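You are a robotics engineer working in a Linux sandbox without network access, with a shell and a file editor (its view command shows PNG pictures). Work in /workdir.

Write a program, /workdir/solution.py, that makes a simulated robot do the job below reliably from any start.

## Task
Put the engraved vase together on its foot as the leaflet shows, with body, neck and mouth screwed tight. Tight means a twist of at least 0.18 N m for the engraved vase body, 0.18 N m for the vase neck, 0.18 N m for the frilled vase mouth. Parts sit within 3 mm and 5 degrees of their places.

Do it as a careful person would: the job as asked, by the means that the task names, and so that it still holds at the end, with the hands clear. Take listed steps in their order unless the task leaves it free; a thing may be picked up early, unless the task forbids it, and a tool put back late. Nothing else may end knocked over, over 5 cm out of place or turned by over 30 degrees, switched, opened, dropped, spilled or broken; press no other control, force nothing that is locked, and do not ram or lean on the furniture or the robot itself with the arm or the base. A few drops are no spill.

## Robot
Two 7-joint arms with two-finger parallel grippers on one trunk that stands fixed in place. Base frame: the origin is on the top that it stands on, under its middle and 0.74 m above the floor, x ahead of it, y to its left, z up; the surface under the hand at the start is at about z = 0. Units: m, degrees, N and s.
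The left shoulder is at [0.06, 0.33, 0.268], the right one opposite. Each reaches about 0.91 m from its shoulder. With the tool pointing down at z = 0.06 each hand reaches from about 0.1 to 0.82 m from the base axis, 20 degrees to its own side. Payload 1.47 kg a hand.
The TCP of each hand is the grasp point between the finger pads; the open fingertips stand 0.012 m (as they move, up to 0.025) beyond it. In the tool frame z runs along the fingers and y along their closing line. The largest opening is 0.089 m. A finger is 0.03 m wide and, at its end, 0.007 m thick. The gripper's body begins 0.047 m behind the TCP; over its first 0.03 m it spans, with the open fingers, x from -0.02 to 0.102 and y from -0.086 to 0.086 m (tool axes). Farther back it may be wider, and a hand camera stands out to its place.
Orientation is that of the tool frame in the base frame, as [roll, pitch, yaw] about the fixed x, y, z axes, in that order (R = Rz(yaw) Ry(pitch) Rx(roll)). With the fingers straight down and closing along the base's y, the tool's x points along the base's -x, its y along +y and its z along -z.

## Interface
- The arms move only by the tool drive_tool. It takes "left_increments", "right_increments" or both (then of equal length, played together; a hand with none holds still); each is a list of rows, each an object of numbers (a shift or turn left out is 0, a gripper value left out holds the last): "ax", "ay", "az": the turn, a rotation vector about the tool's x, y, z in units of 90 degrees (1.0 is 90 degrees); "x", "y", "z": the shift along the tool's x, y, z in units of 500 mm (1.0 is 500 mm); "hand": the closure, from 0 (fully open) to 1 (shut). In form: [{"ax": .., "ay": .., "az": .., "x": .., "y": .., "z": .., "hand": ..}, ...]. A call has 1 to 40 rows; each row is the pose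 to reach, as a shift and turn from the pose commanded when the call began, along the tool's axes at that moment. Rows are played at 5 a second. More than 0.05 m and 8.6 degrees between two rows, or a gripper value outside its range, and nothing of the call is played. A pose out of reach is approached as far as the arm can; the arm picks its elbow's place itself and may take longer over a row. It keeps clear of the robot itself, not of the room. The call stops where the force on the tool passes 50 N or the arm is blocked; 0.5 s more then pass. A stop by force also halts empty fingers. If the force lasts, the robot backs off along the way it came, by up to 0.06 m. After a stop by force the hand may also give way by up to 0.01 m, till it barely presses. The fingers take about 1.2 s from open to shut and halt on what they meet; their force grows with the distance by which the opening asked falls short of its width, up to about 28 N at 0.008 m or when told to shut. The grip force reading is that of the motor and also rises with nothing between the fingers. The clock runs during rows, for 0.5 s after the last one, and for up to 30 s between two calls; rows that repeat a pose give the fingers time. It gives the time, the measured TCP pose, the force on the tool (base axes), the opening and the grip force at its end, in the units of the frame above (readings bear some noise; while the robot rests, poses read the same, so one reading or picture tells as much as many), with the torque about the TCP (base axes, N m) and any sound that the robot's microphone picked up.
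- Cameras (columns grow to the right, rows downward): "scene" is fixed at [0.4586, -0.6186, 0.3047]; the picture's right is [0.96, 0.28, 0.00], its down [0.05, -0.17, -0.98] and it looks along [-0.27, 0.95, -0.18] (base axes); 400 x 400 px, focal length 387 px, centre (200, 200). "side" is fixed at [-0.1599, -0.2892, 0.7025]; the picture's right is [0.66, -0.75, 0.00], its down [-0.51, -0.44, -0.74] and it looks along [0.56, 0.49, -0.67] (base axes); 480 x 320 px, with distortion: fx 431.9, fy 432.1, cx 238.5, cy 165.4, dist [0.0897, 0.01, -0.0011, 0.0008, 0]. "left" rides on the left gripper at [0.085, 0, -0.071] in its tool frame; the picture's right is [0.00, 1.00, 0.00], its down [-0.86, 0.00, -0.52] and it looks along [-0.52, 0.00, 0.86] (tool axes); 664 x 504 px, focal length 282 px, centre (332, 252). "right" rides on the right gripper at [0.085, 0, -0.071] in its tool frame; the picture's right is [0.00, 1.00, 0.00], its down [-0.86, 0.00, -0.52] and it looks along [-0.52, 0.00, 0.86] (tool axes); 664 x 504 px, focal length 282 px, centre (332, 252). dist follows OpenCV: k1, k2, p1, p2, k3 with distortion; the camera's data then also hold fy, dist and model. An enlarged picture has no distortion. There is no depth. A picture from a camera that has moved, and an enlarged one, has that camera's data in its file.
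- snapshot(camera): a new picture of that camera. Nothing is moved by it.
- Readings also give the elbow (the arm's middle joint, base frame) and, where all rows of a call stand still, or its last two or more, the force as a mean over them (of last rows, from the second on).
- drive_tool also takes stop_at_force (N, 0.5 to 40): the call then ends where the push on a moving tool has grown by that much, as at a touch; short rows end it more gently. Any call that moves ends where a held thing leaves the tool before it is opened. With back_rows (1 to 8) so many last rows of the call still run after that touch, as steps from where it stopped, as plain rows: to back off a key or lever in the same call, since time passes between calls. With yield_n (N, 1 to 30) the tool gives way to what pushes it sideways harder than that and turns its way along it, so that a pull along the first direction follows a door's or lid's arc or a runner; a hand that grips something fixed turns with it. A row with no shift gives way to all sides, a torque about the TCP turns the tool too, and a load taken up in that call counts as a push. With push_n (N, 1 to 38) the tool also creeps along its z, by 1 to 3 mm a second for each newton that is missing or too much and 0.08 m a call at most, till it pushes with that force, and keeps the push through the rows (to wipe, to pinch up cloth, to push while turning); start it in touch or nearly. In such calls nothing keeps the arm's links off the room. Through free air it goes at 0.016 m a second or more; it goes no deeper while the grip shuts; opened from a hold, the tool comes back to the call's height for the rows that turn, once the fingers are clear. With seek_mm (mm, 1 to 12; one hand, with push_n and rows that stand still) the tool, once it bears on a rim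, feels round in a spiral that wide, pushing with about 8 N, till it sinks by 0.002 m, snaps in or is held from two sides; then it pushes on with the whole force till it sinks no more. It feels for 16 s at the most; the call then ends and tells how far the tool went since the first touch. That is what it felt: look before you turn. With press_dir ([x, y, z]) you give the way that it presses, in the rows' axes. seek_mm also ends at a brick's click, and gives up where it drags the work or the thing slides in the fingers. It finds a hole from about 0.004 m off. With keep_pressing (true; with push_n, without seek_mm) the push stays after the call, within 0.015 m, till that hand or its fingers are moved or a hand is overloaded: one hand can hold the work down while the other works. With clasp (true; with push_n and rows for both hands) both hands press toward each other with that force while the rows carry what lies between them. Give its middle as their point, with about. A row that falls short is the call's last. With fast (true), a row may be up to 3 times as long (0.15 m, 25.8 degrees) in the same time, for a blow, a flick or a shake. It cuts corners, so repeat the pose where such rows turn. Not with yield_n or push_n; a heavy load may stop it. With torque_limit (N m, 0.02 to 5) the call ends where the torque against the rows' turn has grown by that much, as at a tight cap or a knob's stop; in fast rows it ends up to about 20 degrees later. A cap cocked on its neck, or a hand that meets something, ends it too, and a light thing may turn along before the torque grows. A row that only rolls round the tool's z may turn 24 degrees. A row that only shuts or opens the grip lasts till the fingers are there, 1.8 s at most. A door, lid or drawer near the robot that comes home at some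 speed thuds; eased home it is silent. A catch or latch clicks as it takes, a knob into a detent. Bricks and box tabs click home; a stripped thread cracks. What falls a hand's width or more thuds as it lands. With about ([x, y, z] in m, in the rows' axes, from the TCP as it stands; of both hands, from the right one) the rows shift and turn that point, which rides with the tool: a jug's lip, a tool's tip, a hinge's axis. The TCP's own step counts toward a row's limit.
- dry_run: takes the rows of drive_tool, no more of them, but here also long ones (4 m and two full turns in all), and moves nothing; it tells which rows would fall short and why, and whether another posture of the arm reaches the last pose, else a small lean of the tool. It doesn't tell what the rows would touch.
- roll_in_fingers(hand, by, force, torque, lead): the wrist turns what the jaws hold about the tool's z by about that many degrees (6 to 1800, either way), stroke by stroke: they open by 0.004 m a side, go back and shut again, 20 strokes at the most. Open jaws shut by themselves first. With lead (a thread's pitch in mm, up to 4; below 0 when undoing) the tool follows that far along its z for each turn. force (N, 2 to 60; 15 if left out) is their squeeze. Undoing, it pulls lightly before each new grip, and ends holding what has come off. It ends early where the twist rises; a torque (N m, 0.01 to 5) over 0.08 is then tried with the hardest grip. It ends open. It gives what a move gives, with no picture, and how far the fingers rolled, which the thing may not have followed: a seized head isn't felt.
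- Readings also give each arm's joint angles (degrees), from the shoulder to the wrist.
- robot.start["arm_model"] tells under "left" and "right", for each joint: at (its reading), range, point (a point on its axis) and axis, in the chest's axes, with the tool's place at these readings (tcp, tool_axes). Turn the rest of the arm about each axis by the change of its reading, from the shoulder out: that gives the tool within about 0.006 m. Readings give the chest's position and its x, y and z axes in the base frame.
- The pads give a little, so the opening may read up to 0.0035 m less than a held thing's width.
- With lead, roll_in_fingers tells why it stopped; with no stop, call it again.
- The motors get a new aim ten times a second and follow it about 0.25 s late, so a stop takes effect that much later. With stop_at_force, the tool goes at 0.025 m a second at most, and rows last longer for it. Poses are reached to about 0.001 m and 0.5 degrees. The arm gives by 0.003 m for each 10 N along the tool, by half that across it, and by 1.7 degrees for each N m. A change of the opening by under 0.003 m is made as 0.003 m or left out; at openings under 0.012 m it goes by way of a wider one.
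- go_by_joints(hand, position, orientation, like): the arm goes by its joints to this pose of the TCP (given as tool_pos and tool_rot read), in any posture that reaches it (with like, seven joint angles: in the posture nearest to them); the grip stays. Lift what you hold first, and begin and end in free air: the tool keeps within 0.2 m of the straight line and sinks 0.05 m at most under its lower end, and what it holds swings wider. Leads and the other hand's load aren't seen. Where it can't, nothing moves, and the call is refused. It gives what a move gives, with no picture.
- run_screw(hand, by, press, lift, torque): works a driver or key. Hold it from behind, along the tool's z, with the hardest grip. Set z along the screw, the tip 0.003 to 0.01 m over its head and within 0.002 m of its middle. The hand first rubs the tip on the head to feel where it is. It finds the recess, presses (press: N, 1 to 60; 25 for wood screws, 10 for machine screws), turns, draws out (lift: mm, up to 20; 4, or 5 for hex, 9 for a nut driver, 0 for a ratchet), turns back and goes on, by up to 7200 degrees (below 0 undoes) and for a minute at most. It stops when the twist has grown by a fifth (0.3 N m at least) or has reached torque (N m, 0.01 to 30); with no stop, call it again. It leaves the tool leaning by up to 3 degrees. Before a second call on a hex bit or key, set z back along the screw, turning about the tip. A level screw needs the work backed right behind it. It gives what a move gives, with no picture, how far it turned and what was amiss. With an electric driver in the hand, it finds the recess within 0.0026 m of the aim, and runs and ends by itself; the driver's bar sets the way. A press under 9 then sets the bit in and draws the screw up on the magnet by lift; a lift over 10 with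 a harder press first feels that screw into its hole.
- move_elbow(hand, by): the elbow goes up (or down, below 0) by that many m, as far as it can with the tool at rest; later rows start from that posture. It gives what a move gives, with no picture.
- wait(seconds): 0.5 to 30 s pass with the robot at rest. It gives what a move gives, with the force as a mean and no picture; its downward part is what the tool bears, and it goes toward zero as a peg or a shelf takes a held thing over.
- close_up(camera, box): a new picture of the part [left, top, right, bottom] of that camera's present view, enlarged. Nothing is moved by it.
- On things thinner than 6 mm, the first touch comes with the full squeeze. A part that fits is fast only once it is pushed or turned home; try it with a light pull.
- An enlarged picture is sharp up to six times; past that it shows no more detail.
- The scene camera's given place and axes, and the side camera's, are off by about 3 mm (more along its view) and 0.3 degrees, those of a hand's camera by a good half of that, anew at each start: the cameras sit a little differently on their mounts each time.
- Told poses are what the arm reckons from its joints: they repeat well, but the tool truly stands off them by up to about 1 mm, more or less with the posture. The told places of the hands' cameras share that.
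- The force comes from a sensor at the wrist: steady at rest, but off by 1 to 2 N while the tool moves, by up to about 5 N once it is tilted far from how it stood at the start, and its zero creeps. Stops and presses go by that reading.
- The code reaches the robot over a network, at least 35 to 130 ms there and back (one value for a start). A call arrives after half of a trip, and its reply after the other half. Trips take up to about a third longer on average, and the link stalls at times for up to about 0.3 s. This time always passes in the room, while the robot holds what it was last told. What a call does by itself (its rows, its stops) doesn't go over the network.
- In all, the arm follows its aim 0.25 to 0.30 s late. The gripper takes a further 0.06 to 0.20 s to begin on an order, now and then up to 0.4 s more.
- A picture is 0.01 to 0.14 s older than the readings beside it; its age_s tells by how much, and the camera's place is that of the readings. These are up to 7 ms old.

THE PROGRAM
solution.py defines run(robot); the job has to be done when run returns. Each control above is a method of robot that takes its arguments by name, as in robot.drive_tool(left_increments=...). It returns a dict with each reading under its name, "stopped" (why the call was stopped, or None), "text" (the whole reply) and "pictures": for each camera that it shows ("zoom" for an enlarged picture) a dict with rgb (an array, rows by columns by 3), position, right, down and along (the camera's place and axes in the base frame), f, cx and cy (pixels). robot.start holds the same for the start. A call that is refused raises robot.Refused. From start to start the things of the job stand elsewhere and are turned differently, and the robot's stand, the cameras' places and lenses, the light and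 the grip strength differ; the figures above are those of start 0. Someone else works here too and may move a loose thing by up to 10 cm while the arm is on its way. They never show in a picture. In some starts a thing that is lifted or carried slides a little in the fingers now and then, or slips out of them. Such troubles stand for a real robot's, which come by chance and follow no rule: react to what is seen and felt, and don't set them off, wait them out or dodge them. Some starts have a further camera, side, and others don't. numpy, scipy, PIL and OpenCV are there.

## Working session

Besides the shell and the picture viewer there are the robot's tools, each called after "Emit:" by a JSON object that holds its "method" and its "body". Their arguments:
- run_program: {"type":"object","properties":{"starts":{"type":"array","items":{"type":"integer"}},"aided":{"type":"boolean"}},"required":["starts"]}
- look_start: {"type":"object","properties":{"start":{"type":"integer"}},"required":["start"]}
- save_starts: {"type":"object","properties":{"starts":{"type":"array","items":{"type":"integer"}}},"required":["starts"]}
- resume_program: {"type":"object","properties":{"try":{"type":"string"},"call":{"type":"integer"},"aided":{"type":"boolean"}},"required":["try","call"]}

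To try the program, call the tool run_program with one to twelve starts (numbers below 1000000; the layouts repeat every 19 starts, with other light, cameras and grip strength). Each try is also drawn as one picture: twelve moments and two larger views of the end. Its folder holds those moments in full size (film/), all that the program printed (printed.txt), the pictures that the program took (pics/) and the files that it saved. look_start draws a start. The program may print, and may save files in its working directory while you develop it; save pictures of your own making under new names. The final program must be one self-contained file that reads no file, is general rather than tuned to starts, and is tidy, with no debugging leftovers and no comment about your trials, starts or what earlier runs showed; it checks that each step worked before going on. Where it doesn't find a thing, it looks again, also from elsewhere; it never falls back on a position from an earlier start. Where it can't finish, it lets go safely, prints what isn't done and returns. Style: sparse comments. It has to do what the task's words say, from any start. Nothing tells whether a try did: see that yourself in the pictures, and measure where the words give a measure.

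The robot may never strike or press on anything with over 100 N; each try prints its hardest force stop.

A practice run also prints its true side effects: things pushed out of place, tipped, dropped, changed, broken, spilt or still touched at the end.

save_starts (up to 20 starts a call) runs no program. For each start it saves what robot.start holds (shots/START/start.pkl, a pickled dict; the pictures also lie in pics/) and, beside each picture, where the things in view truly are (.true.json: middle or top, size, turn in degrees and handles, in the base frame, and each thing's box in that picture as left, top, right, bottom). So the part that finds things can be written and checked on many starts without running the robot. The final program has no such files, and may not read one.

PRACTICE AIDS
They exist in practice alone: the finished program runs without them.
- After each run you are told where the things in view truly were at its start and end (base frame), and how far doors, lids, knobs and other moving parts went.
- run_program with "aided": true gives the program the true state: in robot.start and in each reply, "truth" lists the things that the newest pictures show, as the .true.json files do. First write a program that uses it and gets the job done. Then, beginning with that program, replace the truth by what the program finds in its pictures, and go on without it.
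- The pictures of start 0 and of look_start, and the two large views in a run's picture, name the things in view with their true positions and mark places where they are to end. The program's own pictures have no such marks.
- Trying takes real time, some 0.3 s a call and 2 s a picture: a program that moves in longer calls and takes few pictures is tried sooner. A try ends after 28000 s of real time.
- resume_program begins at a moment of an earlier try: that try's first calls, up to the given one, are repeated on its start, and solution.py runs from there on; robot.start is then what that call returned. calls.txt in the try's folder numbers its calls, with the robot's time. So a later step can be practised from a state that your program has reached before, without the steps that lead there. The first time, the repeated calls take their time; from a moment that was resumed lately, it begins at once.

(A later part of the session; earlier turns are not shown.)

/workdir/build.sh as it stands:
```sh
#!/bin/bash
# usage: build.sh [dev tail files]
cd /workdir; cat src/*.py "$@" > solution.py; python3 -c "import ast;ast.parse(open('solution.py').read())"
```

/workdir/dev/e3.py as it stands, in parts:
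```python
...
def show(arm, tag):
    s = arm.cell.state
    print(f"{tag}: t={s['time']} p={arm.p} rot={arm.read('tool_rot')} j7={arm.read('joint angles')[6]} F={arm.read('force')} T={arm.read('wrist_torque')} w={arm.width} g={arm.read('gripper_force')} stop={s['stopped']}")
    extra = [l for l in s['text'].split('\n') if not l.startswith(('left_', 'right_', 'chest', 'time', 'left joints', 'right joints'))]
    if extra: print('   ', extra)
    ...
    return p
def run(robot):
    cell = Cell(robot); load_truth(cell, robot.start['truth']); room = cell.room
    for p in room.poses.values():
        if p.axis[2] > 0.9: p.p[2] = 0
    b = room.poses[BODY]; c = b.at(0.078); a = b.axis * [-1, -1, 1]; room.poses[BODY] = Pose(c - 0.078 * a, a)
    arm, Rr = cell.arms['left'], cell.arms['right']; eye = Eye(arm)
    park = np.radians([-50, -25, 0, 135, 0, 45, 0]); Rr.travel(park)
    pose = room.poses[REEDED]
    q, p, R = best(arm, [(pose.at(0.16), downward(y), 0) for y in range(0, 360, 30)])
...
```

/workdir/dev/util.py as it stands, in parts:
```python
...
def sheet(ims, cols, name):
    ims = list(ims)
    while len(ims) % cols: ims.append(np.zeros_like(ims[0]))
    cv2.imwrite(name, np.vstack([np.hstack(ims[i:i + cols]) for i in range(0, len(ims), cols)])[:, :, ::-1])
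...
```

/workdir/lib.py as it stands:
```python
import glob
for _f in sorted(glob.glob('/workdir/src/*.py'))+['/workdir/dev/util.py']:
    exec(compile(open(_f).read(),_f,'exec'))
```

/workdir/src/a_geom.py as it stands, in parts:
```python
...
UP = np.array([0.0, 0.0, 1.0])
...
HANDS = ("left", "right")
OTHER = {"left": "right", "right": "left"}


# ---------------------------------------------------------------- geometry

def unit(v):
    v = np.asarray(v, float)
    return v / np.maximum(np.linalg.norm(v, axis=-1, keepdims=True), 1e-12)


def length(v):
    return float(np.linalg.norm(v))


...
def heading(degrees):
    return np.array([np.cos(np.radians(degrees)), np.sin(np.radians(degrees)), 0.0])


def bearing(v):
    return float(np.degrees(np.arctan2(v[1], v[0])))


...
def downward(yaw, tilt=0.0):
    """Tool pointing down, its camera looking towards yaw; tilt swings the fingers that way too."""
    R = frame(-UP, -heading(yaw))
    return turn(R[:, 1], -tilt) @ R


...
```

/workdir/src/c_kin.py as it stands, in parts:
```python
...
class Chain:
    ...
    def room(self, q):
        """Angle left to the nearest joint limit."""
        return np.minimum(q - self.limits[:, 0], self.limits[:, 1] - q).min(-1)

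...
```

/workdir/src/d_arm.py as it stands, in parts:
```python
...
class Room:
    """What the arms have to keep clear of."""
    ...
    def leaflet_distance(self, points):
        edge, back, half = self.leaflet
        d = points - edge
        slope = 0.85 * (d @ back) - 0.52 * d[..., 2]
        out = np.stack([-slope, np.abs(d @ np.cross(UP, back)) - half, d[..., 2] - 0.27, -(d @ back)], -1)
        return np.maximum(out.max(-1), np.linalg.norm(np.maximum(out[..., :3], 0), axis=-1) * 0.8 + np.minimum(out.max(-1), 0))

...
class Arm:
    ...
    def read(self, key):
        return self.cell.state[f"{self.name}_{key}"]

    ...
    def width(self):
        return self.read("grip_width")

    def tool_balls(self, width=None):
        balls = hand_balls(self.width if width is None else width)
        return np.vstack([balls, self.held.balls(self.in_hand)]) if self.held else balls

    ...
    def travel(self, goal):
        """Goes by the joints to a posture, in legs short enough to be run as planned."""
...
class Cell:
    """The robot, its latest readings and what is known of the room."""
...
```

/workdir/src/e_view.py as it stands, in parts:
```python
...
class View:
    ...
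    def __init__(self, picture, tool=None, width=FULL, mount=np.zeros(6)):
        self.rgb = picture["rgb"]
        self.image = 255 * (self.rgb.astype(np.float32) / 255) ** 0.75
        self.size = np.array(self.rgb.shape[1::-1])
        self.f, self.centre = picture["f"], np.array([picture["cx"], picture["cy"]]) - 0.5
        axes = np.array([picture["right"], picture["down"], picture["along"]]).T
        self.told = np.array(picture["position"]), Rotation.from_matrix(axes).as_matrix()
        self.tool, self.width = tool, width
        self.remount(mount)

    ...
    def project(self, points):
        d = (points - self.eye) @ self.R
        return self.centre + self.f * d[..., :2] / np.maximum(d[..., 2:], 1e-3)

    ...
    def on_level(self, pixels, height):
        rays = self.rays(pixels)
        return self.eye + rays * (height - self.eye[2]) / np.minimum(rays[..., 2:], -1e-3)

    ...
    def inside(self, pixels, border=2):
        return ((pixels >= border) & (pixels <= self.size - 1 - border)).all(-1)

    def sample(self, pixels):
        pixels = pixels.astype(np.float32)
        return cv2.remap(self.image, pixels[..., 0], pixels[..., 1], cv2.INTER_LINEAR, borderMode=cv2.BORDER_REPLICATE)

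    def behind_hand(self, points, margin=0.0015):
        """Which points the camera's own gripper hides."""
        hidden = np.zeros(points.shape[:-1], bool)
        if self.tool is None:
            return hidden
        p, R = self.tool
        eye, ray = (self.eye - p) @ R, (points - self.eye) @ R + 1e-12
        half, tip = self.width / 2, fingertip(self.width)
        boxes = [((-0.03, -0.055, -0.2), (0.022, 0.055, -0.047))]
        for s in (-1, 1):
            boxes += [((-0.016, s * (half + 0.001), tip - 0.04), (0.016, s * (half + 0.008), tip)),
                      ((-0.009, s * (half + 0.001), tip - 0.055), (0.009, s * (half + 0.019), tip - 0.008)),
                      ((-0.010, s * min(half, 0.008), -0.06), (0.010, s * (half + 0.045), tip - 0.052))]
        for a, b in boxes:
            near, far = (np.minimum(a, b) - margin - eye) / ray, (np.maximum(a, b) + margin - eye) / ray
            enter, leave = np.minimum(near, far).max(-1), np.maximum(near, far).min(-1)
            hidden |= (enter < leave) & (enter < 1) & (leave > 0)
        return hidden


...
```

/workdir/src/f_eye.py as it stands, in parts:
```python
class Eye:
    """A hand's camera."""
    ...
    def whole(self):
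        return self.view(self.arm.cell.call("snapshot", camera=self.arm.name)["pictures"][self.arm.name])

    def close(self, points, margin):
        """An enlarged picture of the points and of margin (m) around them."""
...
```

View /workdir/v/a.png

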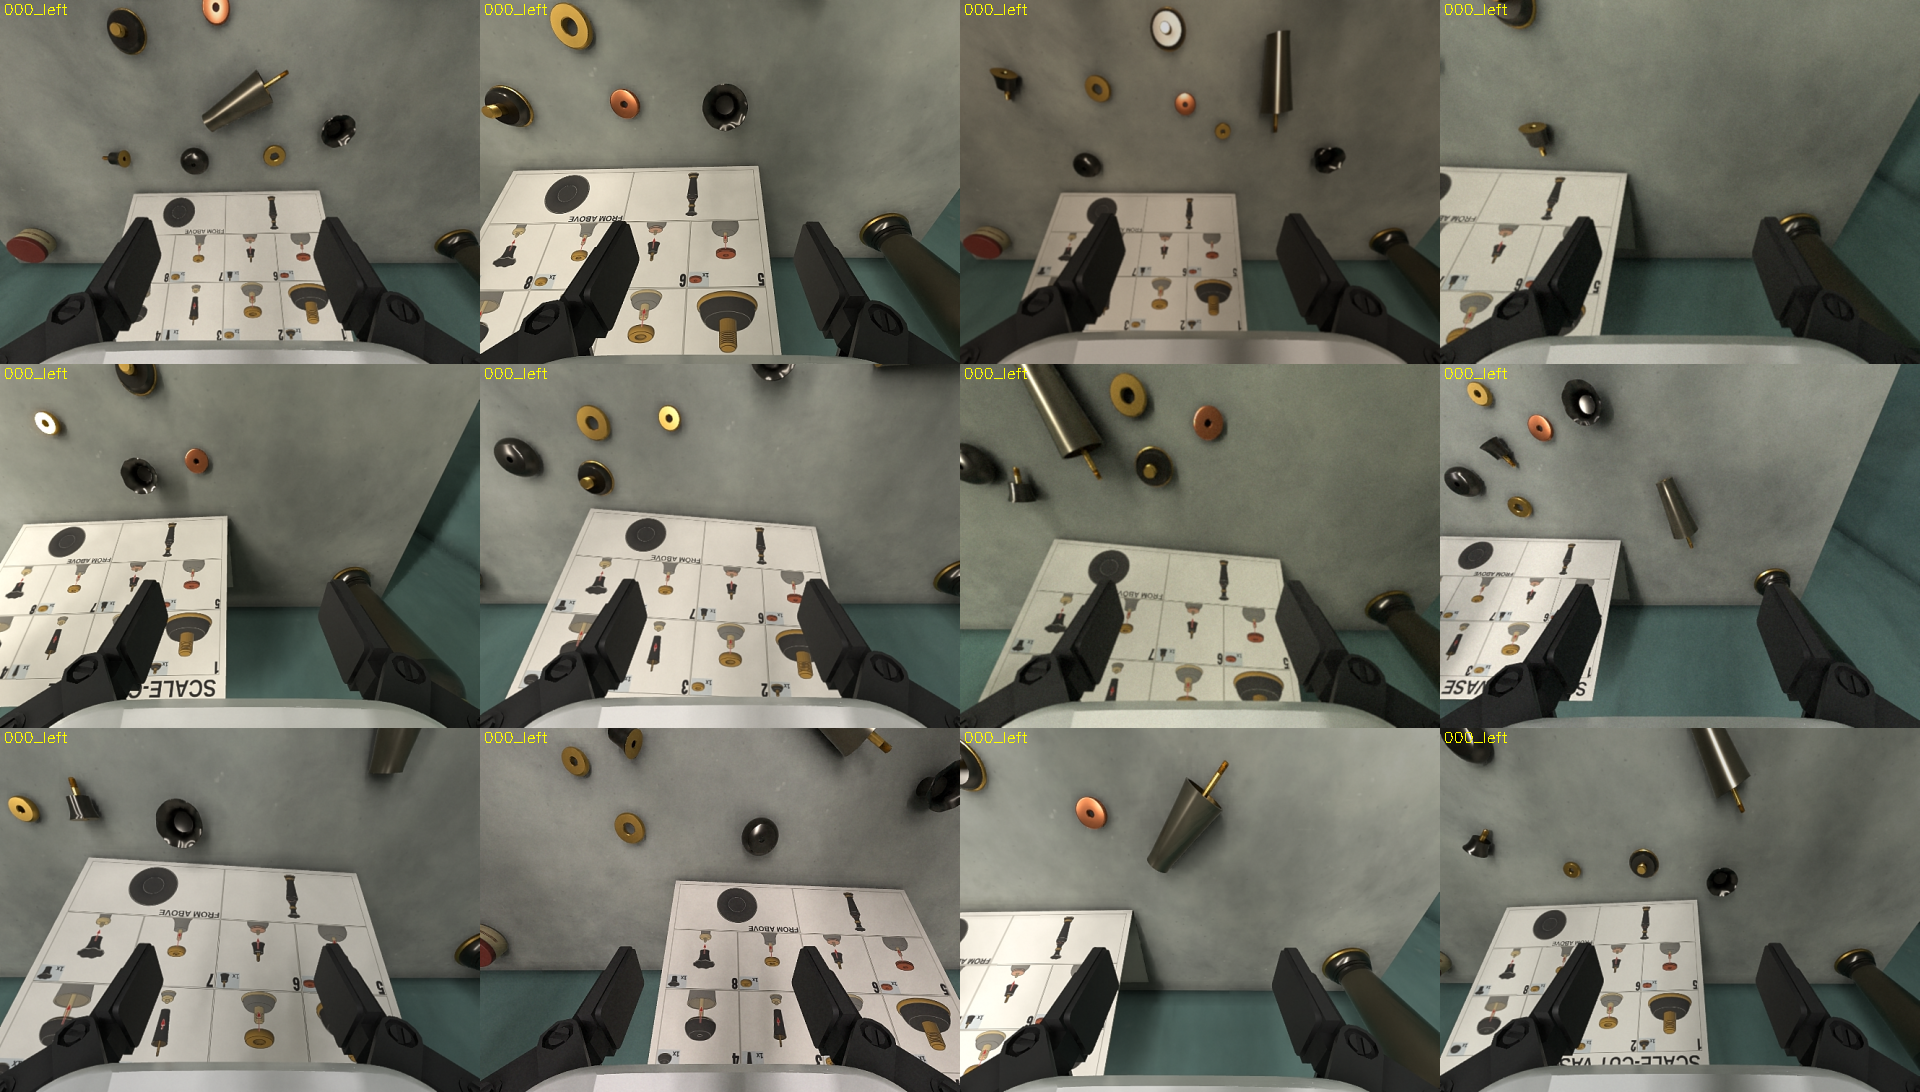

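```bash
cd /workdir && cat > src/g_find.py <<'EOF'


# ---------------------------------------------------------------- finding things

def find_leaflet(views):
    """The leaflet's front edge, where the table turns bright along a line of the leaflet's width."""
    best = 0.0, None
    xs, ys = np.arange(0.38, 0.68, 0.002), np.arange(-0.6, 0.9, 0.005)
    span = int(2 * LEAFLET_HALF / 0.005)
    for yaw in np.arange(-20, 20.1, 1.0):
        back, across = heading(yaw), heading(yaw + 90)
        points = xs[:, None, None] * back + ys[:, None] * across
        total, count = np.zeros((2, len(xs), len(ys)))
        for view in views:
            pixels = [view.project(points + d * back) for d in (-0.012, -0.003, 0.003)]
            far, table, paper = (view.sample(p).mean(-1) + 5 for p in pixels)
            seen = view.inside(pixels[0]) & view.inside(pixels[2]) & ~view.gripper_mask(pixels[2])
            total += seen * (np.clip((paper - np.maximum(table, far)) / table, 0, 0.12) - 0.05)
            count += seen
        score = ndimage.uniform_filter1d(total / np.maximum(count, 1), span, axis=1, mode="constant") / 0.07
        i, j = np.unravel_index(score.argmax(), score.shape)
        if score[i, j] > best[0]:
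            best = score[i, j], (points[i, j], back, LEAFLET_HALF)
    return best


def free_table(view, cell):
    """Mask of the pixels that show the table's working area."""
    pixels = np.stack(np.meshgrid(*(np.arange(1.5, n, 4) for n in view.size)), -1)
    rays, spots = view.rays(pixels), view.on_level(pixels, 0)
    free = ((spots[..., :2] > AREA[0]) & (spots[..., :2] < AREA[1])).all(-1) & ~view.gripper_mask(pixels)
    for height in np.arange(0, 0.28, 0.02):
        free &= cell.room.leaflet_distance(view.on_level(pixels, height)) > 0.006
    balls = [(np.array(a) + t * (np.array(b) - a), r) for a, b, r in Room.STAND for t in np.linspace(0, 1, 12)]
    for arm in cell.arms.values():
        centres, radii = arm.chain.balls(arm.q, arm.tool_balls())
        balls += [ball for ball in zip(centres[0], radii) if length(ball[0] - view.eye) > 0.25]
        balls += [(arm.base + z * UP, 0.056) for z in np.arange(0.02, 0.26, 0.02)]
        free &= np.linalg.norm(spots - arm.base, axis=-1) > 0.07
    for centre, radius in balls:
        free &= rays @ unit(centre - view.eye) < np.sqrt(max(0, 1 - (radius / length(centre - view.eye)) ** 2))
    return cv2.resize(free.astype(np.uint8), tuple(view.size), interpolation=cv2.INTER_NEAREST) > 0


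def blobs(view, free):
    """The outlines, as pixels, of the patches of sharp edges on the free table."""
    smooth = cv2.GaussianBlur(view.image, (0, 0), 0.8)
    slope = np.sqrt(sum((cv2.Sobel(smooth, cv2.CV_32F, *d) ** 2).sum(2) for d in ((1, 0), (0, 1)))) / 8
    edges = (slope > max(6.0, 4 * np.median(slope[free]))) & free
    patches = cv2.morphologyEx(edges.astype(np.uint8), cv2.MORPH_CLOSE, np.ones((5, 5), np.uint8))
    found = []
    for contour in cv2.findContours(patches, cv2.RETR_EXTERNAL, cv2.CHAIN_APPROX_SIMPLE)[0]:
        hull = cv2.convexHull(contour)[:, 0]
        area = cv2.contourArea(view.on_level(hull, 0.01)[:, :2].astype(np.float32))
        if 0.0004 < area < 0.04:
            found.append(hull.astype(float))
    return found
EOF
python3 - <<'EOF'
import re
s=open('/workdir/src/e_view.py').read()
s=s.replace('''        return hidden


class Trace''','''        return hidden

    def gripper_mask(self, pixels):
        """Which pixels show the camera's own gripper."""
        grid = np.stack(np.meshgrid(*(np.arange(0, n + 4, 4) for n in self.size)), -1)
        if self.own is None:
            self.own = self.behind_hand(self.eye + self.rays(grid), 0.004)
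        u, v = np.moveaxis(np.round(np.clip(pixels, 0, self.size - 1) / 4).astype(int), -1, 0)
        return self.own[v, u]


class Trace''').replace("self.tool, self.width = tool, width\n","self.tool, self.width, self.own = tool, width, None\n")
open('/workdir/src/e_view.py','w').write(s)
s=open('/workdir/src/a_geom.py').read()
s=s.replace('''OTHER = {"left": "right", "right": "left"}
''','''OTHER = {"left": "right", "right": "left"}
AREA = np.array([(-0.02, -0.55), (0.64, 0.68)])
LEAFLET_HALF = 0.21
''')
open('/workdir/src/a_geom.py','w').write(s)
EOF
cat > /tmp/t1.py <<'EOF'
import sys; sys.path.insert(0,'/workdir')
from lib import *
import json,glob,time
class Rb:
    def __init__(s,st): s.start=st
ims=[]
for n in range(19):
    st=pickle.load(open(f'/workdir/shots/{n}/start.pkl','rb'))
    T={}
    for f in glob.glob(f'/workdir/shots/{n}/pics/*.true.json'):
        for t in json.load(open(f))['things']: T[t['name']]=t
    cell=Cell(Rb(st)); views=[Eye(cell.arms[h]).view(st['pictures'][h]) for h in HANDS]
    t0=time.time(); sc,lf=find_leaflet(views); t=T['leaflet']; back=heading(t['yaw']+90); e=np.array(t['centre'])*[1,1,0]-0.0965*back
    print(n,round(sc,2),(lf[0]-e)*1000,round(bearing(lf[1])-bearing(back),1),round(time.time()-t0,2))
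    cell.room.leaflet=lf
    if n<6:
      for v in views:
        fr=free_table(v,cell); im=v.rgb.copy(); im[~fr]=im[~fr]//2+np.array([0,0,80],'u1')
        for h in blobs(v,fr): cv2.polylines(im,[h.astype(np.int32)],True,(0,255,0))
        ims.append(cv2.resize(im,(480,364),interpolation=cv2.INTER_AREA))
sheet(ims,4,'/workdir/v/a.png')
EOF
python3 /tmp/t1.py
```

```text
0 0.93 [ 7.3959 -0.8857  0.    ] 0.0 0.83
1 0.87 [ 0.8106 -1.5602  0.    ] 0.0 0.82
2 1.0 [5.6566 7.2328 0.    ] 0.0 0.84
3 0.88 [  3.7486 -12.6307   0.    ] 0.0 0.85
4 1.0 [3.7911 0.7897 0.    ] 0.0 0.82
5 1.0 [3.5 2.  0. ] 0.0 0.81
6 1.0 [3.241  2.0337 0.    ] 0.0 0.82
7 1.0 [3.7315 5.3465 0.    ] 0.0 0.83
8 0.99 [ 1.7317 10.2475  0.    ] 0.0 0.81
9 1.0 [1.6515 4.4866 0.    ] 0.0 0.79
10 0.42 [ 7.4159 -1.5046  0.    ] 1.0 0.77
11 1.0 [3.1181 5.8883 0.    ] -1.0 0.78
12 1.0 [ 2.0897 -0.3629  0.    ] 0.0 0.77
13 1.0 [3.8023 6.9929 0.    ] 0.0 0.8
14 1.0 [3.1341 6.9239 0.    ] -1.0 0.77
15 1.0 [ 2.6125 -1.1253  0.    ] 0.0 0.75
16 1.0 [ 3.0717 -0.5419  0.    ] 0.0 0.79
17 1.0 [6.011  0.9499 0.    ] 0.0 0.79
18 1.0 [ 1.2863 -3.2732  0.    ] 0.0 0.81
```

View /workdir/v/a.png

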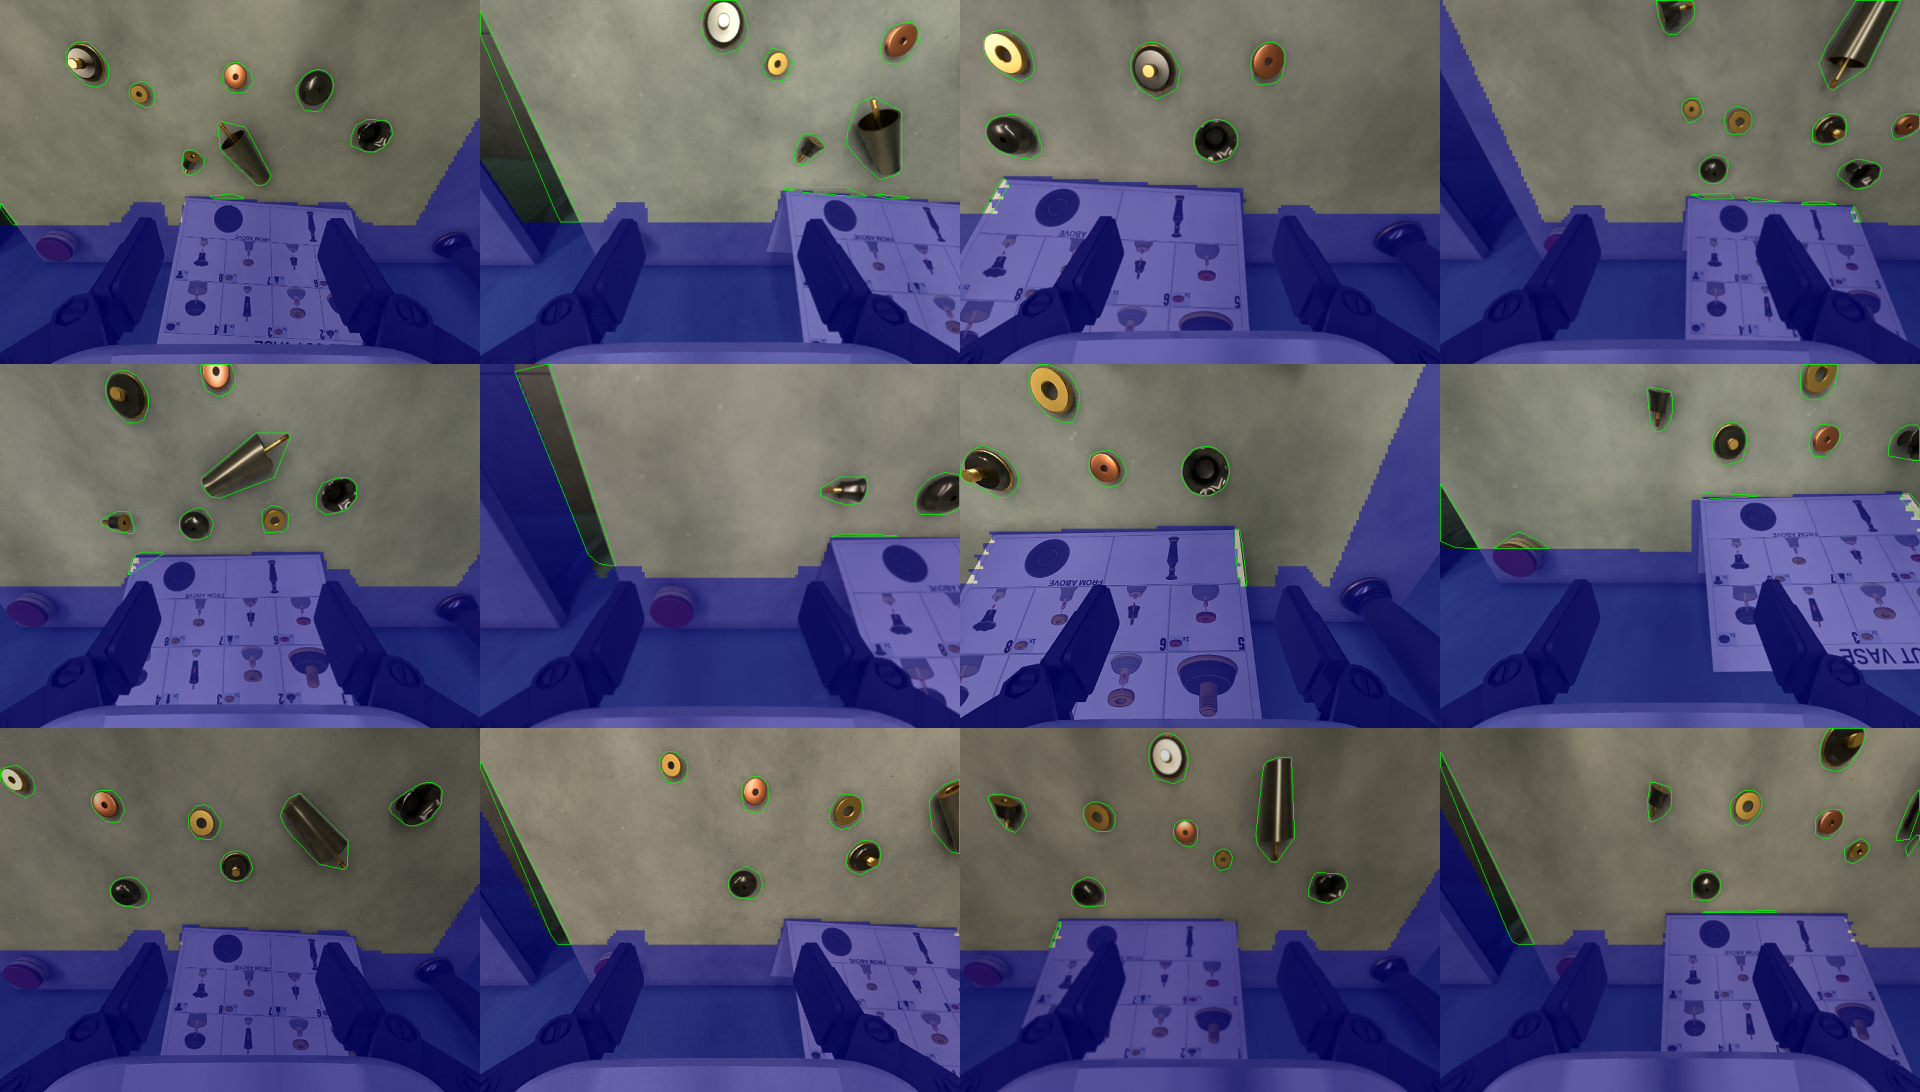

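```bash
cd /workdir && python3 - <<'EOF'
s=open('/workdir/src/g_find.py').read()
s=s.replace("view.on_level(pixels, height)) > 0.006","view.on_level(pixels, height)) > 0.01")
s=s.replace('''        area = cv2.contourArea(view.on_level(hull, 0.01)[:, :2].astype(np.float32))
        if 0.0004 < area < 0.04:
''','''        sides = cv2.minAreaRect(view.on_level(hull, 0.01)[:, :2].astype(np.float32))[1]
        if min(sides) > 0.022 and max(sides) < 0.3:
''').replace("(points[i, j], back, LEAFLET_HALF)","(points[i, j] - 0.003 * back, back, LEAFLET_HALF + 0.012)")
open('/workdir/src/g_find.py','w').write(s)
s=open('/workdir/src/a_geom.py').read()
s=s.replace("(-0.02, -0.55)","(-0.02, -0.46)")
open('/workdir/src/a_geom.py','w').write(s)
s=open('/workdir/dev/e3.py').read()
open('/workdir/dev/help.py','w').write(s[:s.index('def run(robot)')])
EOF
cat > dev/e4.py <<'EOF'
def run(robot):
    cell = Cell(robot); room = cell.room
    L, Rr = cell.arms['left'], cell.arms['right']; eye = Eye(L)
    first = [Eye(cell.arms[h]).view(robot.start['pictures'][h]) for h in HANDS]
    sc, room.leaflet = find_leaflet(first)
    Rr.travel(np.radians([-50, -25, 0, 135, 0, 45, 0]))
    data = []
    for y in (0.08, 0.36):
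        q, p, R = best(L, [(np.array([0.34, y, 0.44]), downward(180, -8), 0)])
        L.travel(q); show(L, 'view')
        v = eye.whole(); fr = free_table(v, cell); zs = []
        for h in blobs(v, fr):
            zs.append((h, eye.close(v.on_level(h, 0.01), 0.012)))
        data.append((v, fr, zs))
    def pack(v): return dict(rgb=v.rgb, f=v.f, cx=v.centre[0] + .5, cy=v.centre[1] + .5, position=v.told[0], right=v.told[1][:, 0], down=v.told[1][:, 1], along=v.told[1][:, 2]), v.tool, v.width
    pickle.dump([(pack(v), fr, [(h, pack(z)) for h, z in zs]) for v, fr, zs in data], open('survey.pkl', 'wb'))
EOF
./build.sh dev/util.py dev/help.py dev/e4.py
```

```text
(no output)
```

Emit:
{"method": "run_program", "body": {"starts": [0,1,2,3,4,5,6,7,8,9]}}

```text
start 0: the program ran to its end; ended at 14 s after 25 calls; force stops 0; side effects: none; picture: runs/008_start0/film.png
truly, at the start (base frame, m): vase foot middle [0.256, -0.067, 0.019], turned 98.0 degrees; wide bead ring middle [0.121, 0.248, 0.006], turned 90.0 degrees; vase shoulder middle [0.296, 0.34, 0.013], turned 130.0 degrees; reeded bead ring middle [0.276, 0.194, 0.005], turned 73.0 degrees; small bead ring middle [0.306, 0.016, 0.006], turned 123.0 degrees; engraved vase body middle [0.416, 0.21, 0.025], turned 34.0 degrees; vase neck middle [0.448, 0.091, 0.013], turned -27.0 degrees; frilled vase mouth middle [0.375, 0.458, 0.02], turned 12.0 degrees; leaflet middle [0.657, 0.269, 0.133], turned -95.0 degrees
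truly, at the end (base frame, m): vase foot middle [0.256, -0.067, 0.019], turned 98.0 degrees; wide bead ring middle [0.121, 0.248, 0.006], turned 90.0 degrees; vase shoulder middle [0.296, 0.34, 0.013], turned 130.0 degrees; reeded bead ring middle [0.276, 0.194, 0.005], turned 73.0 degrees; small bead ring middle [0.306, 0.016, 0.006], turned 123.0 degrees; engraved vase body middle [0.416, 0.21, 0.025], turned 34.0 degrees; vase neck middle [0.448, 0.091, 0.013], turned -27.0 degrees; frilled vase mouth middle [0.375, 0.458, 0.02], turned 12.0 degrees; dented tin middle [0.325, -1.0, 0.024], turned -90.0 degrees
view: t=9.7 p=[0.34   0.0802 0.4396] rot=[179.9, -8.1, -0.2] j7=45.5 F=[0.2, -0.2, -0.1] T=[0.04, 0.05, -0.01] w=0.0888 g=0.1 stop=None
view: t=12.9 p=[0.3399 0.3603 0.4394] rot=[180.0, -8.1, 0.0] j7=-5.6 F=[0.3, -0.2, 0.1] T=[0.03, 0.06, -0.01] w=0.0888 g=0.0 stop=None

start 1: the program ran to its end; ended at 16 s after 26 calls; force stops 0; side effects: none; picture: runs/008_start1/film.png
truly, at the start (base frame, m): vase foot middle [0.387, 0.12, 0.019], turned 14.0 degrees; wide bead ring middle [0.37, -0.066, 0.006], turned -151.0 degrees; vase shoulder middle [0.478, -0.108, 0.013], turned -35.0 degrees; reeded bead ring middle [0.378, 0.271, 0.005], turned -56.0 degrees; small bead ring middle [0.346, -0.161, 0.006], turned 25.0 degrees; engraved vase body middle [0.233, 0.097, 0.025], turned 88.0 degrees; vase neck middle [0.201, -0.187, 0.013], turned 106.0 degrees; frilled vase mouth middle [0.475, 0.205, 0.02], turned -3.0 degrees; leaflet middle [0.668, 0.04, 0.133], turned -94.0 degrees
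truly, at the end (base frame, m): vase foot middle [0.387, 0.12, 0.019], turned 14.0 degrees; wide bead ring middle [0.37, -0.066, 0.006], turned -151.0 degrees; vase shoulder middle [0.478, -0.108, 0.013], turned -35.0 degrees; reeded bead ring middle [0.378, 0.271, 0.005], turned -56.0 degrees; small bead ring middle [0.346, -0.161, 0.006], turned 25.0 degrees; engraved vase body middle [0.233, 0.097, 0.025], turned 88.0 degrees; vase neck middle [0.201, -0.187, 0.013], turned 106.0 degrees; frilled vase mouth middle [0.475, 0.205, 0.02], turned -3.0 degrees
view: t=10.3 p=[0.3401 0.08   0.4402] rot=[180.0, -7.9, 0.2] j7=46.4 F=[-0.1, 0.0, 0.2] T=[0.0, -0.01, 0.0] w=0.0888 g=0.2 stop=None
view: t=14.0 p=[0.3391 0.3608 0.4399] rot=[179.9, -7.9, -0.1] j7=-5.8 F=[-0.2, 0.1, 0.3] T=[-0.02, -0.03, 0.0] w=0.0888 g=0.1 stop=None

start 2: the program ran to its end; ended at 13 s after 24 calls; force stops 0; side effects: none; picture: runs/008_start2/film.png
truly, at the start (base frame, m): vase foot middle [0.248, -0.04, 0.019], turned 177.0 degrees; wide bead ring middle [0.451, 0.203, 0.006], turned -161.0 degrees; vase shoulder middle [0.462, 0.041, 0.013], turned -66.0 degrees; reeded bead ring middle [0.219, 0.099, 0.005], turned 10.0 degrees; small bead ring middle [0.121, -0.072, 0.006], turned 22.0 degrees; engraved vase body middle [0.341, 0.142, 0.025], turned -58.0 degrees; vase neck middle [0.454, -0.12, 0.013], turned -88.0 degrees; frilled vase mouth middle [0.391, 0.305, 0.02], turned 85.0 degrees; rouge can middle [0.695, -0.4, 0.021], turned -110.0 degrees; leaflet middle [0.637, 0.104, 0.133], turned -89.0 degrees
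truly, at the end (base frame, m): vase foot middle [0.248, -0.04, 0.019], turned 177.0 degrees; wide bead ring middle [0.451, 0.203, 0.006], turned -161.0 degrees; vase shoulder middle [0.462, 0.041, 0.013], turned -66.0 degrees; reeded bead ring middle [0.219, 0.099, 0.005], turned 10.0 degrees; small bead ring middle [0.121, -0.072, 0.006], turned 22.0 degrees; engraved vase body middle [0.341, 0.142, 0.025], turned -58.0 degrees; vase neck middle [0.454, -0.12, 0.013], turned -88.0 degrees; frilled vase mouth middle [0.391, 0.305, 0.02], turned 85.0 degrees
view: t=9.1 p=[0.3403 0.0796 0.4399] rot=[-180.0, -8.0, 0.3] j7=45.7 F=[-0.2, 0.0, -0.1] T=[0.0, -0.03, -0.02] w=0.0889 g=0.0 stop=None
view: t=11.9 p=[0.34   0.3604 0.4401] rot=[179.9, -7.9, 0.0] j7=-5.6 F=[-0.3, -0.3, -0.2] T=[0.04, -0.05, 0.0] w=0.0889 g=0.0 stop=None

start 3: the program ran to its end; ended at 13 s after 29 calls; force stops 0; side effects: none; picture: runs/008_start3/film.png
truly, at the start (base frame, m): vase foot middle [0.409, 0.109, 0.019], turned -137.0 degrees; wide bead ring middle [0.315, 0.236, 0.006], turned -95.0 degrees; vase shoulder middle [0.248, 0.319, 0.013], turned -127.0 degrees; reeded bead ring middle [0.404, 0.279, 0.005], turned -127.0 degrees; small bead ring middle [0.232, 0.111, 0.006], turned 19.0 degrees; engraved vase body middle [0.219, 0.461, 0.025], turned 51.0 degrees; vase neck middle [0.36, -0.015, 0.013], turned -9.0 degrees; frilled vase mouth middle [0.403, 0.423, 0.02], turned -175.0 degrees; leaflet middle [0.604, 0.274, 0.133], turned -88.0 degrees; polished show vase middle [0.655, 0.76, 0.201], turned -90.0 degrees
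truly, at the end (base frame, m): vase foot middle [0.409, 0.109, 0.019], turned -137.0 degrees; wide bead ring middle [0.315, 0.236, 0.006], turned -95.0 degrees; vase shoulder middle [0.248, 0.319, 0.013], turned -127.0 degrees; reeded bead ring middle [0.404, 0.279, 0.005], turned -127.0 degrees; small bead ring middle [0.232, 0.111, 0.006], turned 19.0 degrees; engraved vase body middle [0.219, 0.461, 0.025], turned 51.0 degrees; vase neck middle [0.36, -0.015, 0.013], turned -9.0 degrees; frilled vase mouth middle [0.403, 0.423, 0.02], turned -175.0 degrees; leaflet middle [0.604, 0.274, 0.133], turned -88.0 degrees
view: t=8.3 p=[0.34   0.0798 0.4398] rot=[180.0, -8.2, 0.0] j7=44.8 F=[-0.4, 0.4, 0.1] T=[-0.04, -0.05, -0.01] w=0.0887 g=0.1 stop=None
view: t=11.5 p=[0.3396 0.3601 0.4401] rot=[-179.9, -7.9, -0.2] j7=-5.7 F=[-0.1, 0.1, -0.1] T=[-0.01, -0.02, 0.01] w=0.0887 g=0.0 stop=None

start 4: the program ran to its end; ended at 13 s after 22 calls; force stops 0; side effects: none; picture: runs/008_start4/film.png
truly, at the start (base frame, m): vase foot middle [0.406, 0.163, 0.019], turned 0.0 degrees; wide bead ring middle [0.322, 0.102, 0.006], turned 58.0 degrees; vase shoulder middle [0.461, -0.074, 0.013], turned -170.0 degrees; reeded bead ring middle [0.293, -0.063, 0.005], turned -68.0 degrees; small bead ring middle [0.257, -0.2, 0.006], turned -127.0 degrees; engraved vase body middle [0.342, 0.312, 0.025], turned 151.0 degrees; vase neck middle [0.139, 0.058, 0.013], turned -154.0 degrees; frilled vase mouth middle [0.291, 0.458, 0.02], turned -44.0 degrees; leaflet middle [0.667, 0.238, 0.133], turned -94.0 degrees
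truly, at the end (base frame, m): vase foot middle [0.406, 0.163, 0.019], turned 0.0 degrees; wide bead ring middle [0.322, 0.102, 0.006], turned 58.0 degrees; vase shoulder middle [0.461, -0.074, 0.013], turned -170.0 degrees; reeded bead ring middle [0.293, -0.063, 0.005], turned -68.0 degrees; small bead ring middle [0.257, -0.2, 0.006], turned -127.0 degrees; engraved vase body middle [0.342, 0.312, 0.025], turned 151.0 degrees; vase neck middle [0.139, 0.058, 0.013], turned -154.0 degrees; frilled vase mouth middle [0.291, 0.458, 0.02], turned -44.0 degrees
view: t=9.7 p=[0.3394 0.0798 0.44  ] rot=[-179.9, -7.9, 0.1] j7=44.5 F=[-0.1, 0.2, 0.1] T=[-0.03, 0.0, -0.01] w=0.0888 g=0.0 stop=None
view: t=12.4 p=[0.3397 0.3599 0.4402] rot=[180.0, -8.0, 0.2] j7=-5.3 F=[0.1, 0.2, -0.3] T=[-0.03, 0.0, 0.0] w=0.0888 g=0.0 stop=None

start 5: the program ran to its end; ended at 15 s after 27 calls; force stops 0; side effects: none; picture: runs/008_start5/film.png
truly, at the start (base frame, m): vase foot middle [0.225, 0.126, 0.019], turned 45.0 degrees; wide bead ring middle [0.312, -0.007, 0.006], turned -159.0 degrees; vase shoulder middle [0.466, -0.069, 0.013], turned 63.0 degrees; reeded bead ring middle [0.338, 0.15, 0.005], turned -29.0 degrees; small bead ring middle [0.389, 0.224, 0.006], turned 73.0 degrees; engraved vase body middle [0.307, 0.31, 0.025], turned -173.0 degrees; vase neck middle [0.308, -0.167, 0.013], turned -33.0 degrees; frilled vase mouth middle [0.44, 0.44, 0.02], turned 149.0 degrees; leaflet middle [0.639, 0.053, 0.133], turned -90.0 degrees
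truly, at the end (base frame, m): vase foot middle [0.225, 0.126, 0.019], turned 45.0 degrees; wide bead ring middle [0.312, -0.007, 0.006], turned -159.0 degrees; vase shoulder middle [0.466, -0.069, 0.013], turned 63.0 degrees; reeded bead ring middle [0.338, 0.15, 0.005], turned -29.0 degrees; small bead ring middle [0.389, 0.224, 0.006], turned 73.0 degrees; engraved vase body middle [0.307, 0.31, 0.025], turned -173.0 degrees; vase neck middle [0.308, -0.167, 0.013], turned -33.0 degrees; frilled vase mouth middle [0.44, 0.44, 0.02], turned 149.0 degrees
view: t=9.7 p=[0.3399 0.0798 0.4399] rot=[-179.7, -8.0, 0.0] j7=44.4 F=[-0.1, -0.1, 0.0] T=[0.01, 0.0, 0.01] w=0.0888 g=0.0 stop=None
view: t=13.1 p=[0.34   0.3605 0.4399] rot=[179.9, -7.7, 0.0] j7=-5.7 F=[-0.1, -0.1, 0.3] T=[0.01, 0.0, 0.01] w=0.0888 g=0.1 stop=None

start 6: the program ran to its end; ended at 17 s after 27 calls; force stops 0; side effects: none; picture: runs/008_start6/film.png
truly, at the start (base frame, m): vase foot middle [0.338, 0.171, 0.019], turned -10.0 degrees; wide bead ring middle [0.325, -0.079, 0.006], turned -51.0 degrees; vase shoulder middle [0.217, 0.047, 0.013], turned 103.0 degrees; reeded bead ring middle [0.395, 0.03, 0.005], turned 69.0 degrees; small bead ring middle [0.212, -0.164, 0.006], turned -45.0 degrees; engraved vase body middle [0.136, 0.15, 0.025], turned 110.0 degrees; vase neck middle [0.509, 0.152, 0.013], turned -4.0 degrees; frilled vase mouth middle [0.18, 0.261, 0.02], turned 118.0 degrees; polished show vase middle [0.705, 0.61, 0.201], turned -90.0 degrees; leaflet middle [0.656, 0.065, 0.133], turned -92.0 degrees
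truly, at the end (base frame, m): vase foot middle [0.338, 0.171, 0.019], turned -10.0 degrees; wide bead ring middle [0.325, -0.079, 0.006], turned -51.0 degrees; vase shoulder middle [0.217, 0.047, 0.013], turned 103.0 degrees; reeded bead ring middle [0.395, 0.03, 0.005], turned 69.0 degrees; small bead ring middle [0.212, -0.164, 0.006], turned -45.0 degrees; engraved vase body middle [0.136, 0.15, 0.025], turned 110.0 degrees; vase neck middle [0.509, 0.152, 0.013], turned -4.0 degrees; frilled vase mouth middle [0.18, 0.261, 0.02], turned 118.0 degrees
view: t=11.8 p=[0.3396 0.0801 0.4404] rot=[180.0, -8.2, 0.3] j7=45.1 F=[0.0, 0.4, -0.2] T=[-0.06, -0.01, -0.03] w=0.0887 g=0.0 stop=None
view: t=15.2 p=[0.3397 0.3604 0.4401] rot=[179.9, -8.0, 0.0] j7=-5.8 F=[-0.4, 0.0, 0.1] T=[-0.02, -0.05, -0.01] w=0.0887 g=0.1 stop=None

start 7: the program ran to its end; ended at 14 s after 27 calls; force stops 0; side effects: none; picture: runs/008_start7/film.png
truly, at the start (base frame, m): vase foot middle [0.302, 0.338, 0.019], turned 20.0 degrees; wide bead ring middle [0.212, 0.031, 0.006], turned -175.0 degrees; vase shoulder middle [0.373, 0.013, 0.013], turned -116.0 degrees; reeded bead ring middle [0.424, 0.413, 0.005], turned -61.0 degrees; small bead ring middle [0.367, 0.181, 0.006], turned -104.0 degrees; engraved vase body middle [0.13, 0.478, 0.025], turned -29.0 degrees; vase neck middle [0.26, -0.054, 0.013], turned 47.0 degrees; frilled vase mouth middle [0.443, 0.322, 0.02], turned -104.0 degrees; leaflet middle [0.632, 0.257, 0.133], turned -88.0 degrees; polished show vase middle [0.705, 0.76, 0.201], turned -90.0 degrees
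truly, at the end (base frame, m): vase foot middle [0.302, 0.338, 0.019], turned 20.0 degrees; wide bead ring middle [0.212, 0.031, 0.006], turned -175.0 degrees; vase shoulder middle [0.373, 0.013, 0.013], turned -116.0 degrees; reeded bead ring middle [0.424, 0.413, 0.005], turned -61.0 degrees; small bead ring middle [0.367, 0.181, 0.006], turned -104.0 degrees; engraved vase body middle [0.13, 0.478, 0.025], turned -29.0 degrees; vase neck middle [0.26, -0.054, 0.013], turned 47.0 degrees; frilled vase mouth middle [0.443, 0.322, 0.02], turned -104.0 degrees
view: t=8.6 p=[0.3399 0.0801 0.4401] rot=[179.8, -8.2, -0.1] j7=44.7 F=[0.0, 0.2, -0.4] T=[-0.01, 0.0, 0.0] w=0.0888 g=0.0 stop=None
view: t=12.1 p=[0.3396 0.3605 0.4401] rot=[179.9, -8.0, 0.0] j7=-5.7 F=[0.0, 0.1, -0.2] T=[-0.01, 0.0, 0.0] w=0.0888 g=0.0 stop=None

start 8: the program ran to its end; ended at 13 s after 26 calls; force stops 0; side effects: none; picture: runs/008_start8/film.png
truly, at the start (base frame, m): vase foot middle [0.441, -0.083, 0.019], turned -173.0 degrees; wide bead ring middle [0.361, -0.06, 0.006], turned -84.0 degrees; vase shoulder middle [0.408, -0.192, 0.013], turned 45.0 degrees; reeded bead ring middle [0.253, 0.086, 0.005], turned -127.0 degrees; small bead ring middle [0.354, 0.054, 0.006], turned 86.0 degrees; engraved vase body middle [0.271, 0.404, 0.025], turned -157.0 degrees; vase neck middle [0.248, -0.086, 0.013], turned -92.0 degrees; frilled vase mouth middle [0.287, 0.191, 0.02], turned 46.0 degrees; leaflet middle [0.608, 0.092, 0.133], turned -95.0 degrees; rouge can middle [0.645, -0.45, 0.021], turned -110.0 degrees
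truly, at the end (base frame, m): vase foot middle [0.441, -0.083, 0.019], turned -173.0 degrees; wide bead ring middle [0.361, -0.06, 0.006], turned -84.0 degrees; vase shoulder middle [0.408, -0.192, 0.013], turned 45.0 degrees; reeded bead ring middle [0.253, 0.086, 0.005], turned -127.0 degrees; small bead ring middle [0.354, 0.054, 0.006], turned 86.0 degrees; engraved vase body middle [0.271, 0.404, 0.025], turned -157.0 degrees; vase neck middle [0.248, -0.086, 0.013], turned -92.0 degrees; frilled vase mouth middle [0.287, 0.191, 0.02], turned 46.0 degrees
view: t=9.4 p=[0.3402 0.08   0.4402] rot=[-180.0, -8.1, 0.0] j7=45.0 F=[-0.2, -0.1, -0.2] T=[0.02, -0.03, -0.01] w=0.0889 g=0.0 stop=None
view: t=12.1 p=[0.3397 0.36   0.4403] rot=[-180.0, -8.2, 0.1] j7=-5.6 F=[0.1, 0.0, 0.2] T=[0.01, 0.01, -0.01] w=0.0889 g=0.1 stop=None

start 9: the program ran to its end; ended at 14 s after 23 calls; force stops 0; side effects: none; picture: runs/008_start9/film.png
truly, at the start (base frame, m): vase foot middle [0.408, 0.265, 0.019], turned -104.0 degrees; wide bead ring middle [0.321, 0.243, 0.006], turned -149.0 degrees; vase shoulder middle [0.403, -0.003, 0.013], turned 123.0 degrees; reeded bead ring middle [0.351, 0.346, 0.005], turned 49.0 degrees; small bead ring middle [0.238, 0.002, 0.006], turned -8.0 degrees; engraved vase body middle [0.347, 0.165, 0.025], turned -158.0 degrees; vase neck middle [0.431, 0.059, 0.013], turned -100.0 degrees; frilled vase mouth middle [0.213, 0.153, 0.02], turned -7.0 degrees; leaflet middle [0.649, 0.269, 0.133], turned -96.0 degrees; rouge can middle [0.695, -0.35, 0.021], turned -110.0 degrees
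truly, at the end (base frame, m): vase foot middle [0.408, 0.265, 0.019], turned -104.0 degrees; wide bead ring middle [0.321, 0.243, 0.006], turned -149.0 degrees; vase shoulder middle [0.403, -0.003, 0.013], turned 123.0 degrees; reeded bead ring middle [0.351, 0.346, 0.005], turned 49.0 degrees; small bead ring middle [0.238, 0.002, 0.006], turned -8.0 degrees; engraved vase body middle [0.347, 0.165, 0.025], turned -158.0 degrees; vase neck middle [0.431, 0.059, 0.013], turned -100.0 degrees; frilled vase mouth middle [0.213, 0.153, 0.02], turned -7.0 degrees
view: t=10.4 p=[0.3392 0.0801 0.4402] rot=[179.8, -8.1, -0.1] j7=44.3 F=[0.0, 0.2, 0.2] T=[-0.03, 0.02, 0.0] w=0.0888 g=0.1 stop=None
view: t=13.3 p=[0.3398 0.3602 0.4393] rot=[179.8, -8.2, 0.1] j7=-5.7 F=[0.0, 0.0, 0.3] T=[0.01, 0.01, 0.01] w=0.0888 g=0.0 stop=None
```

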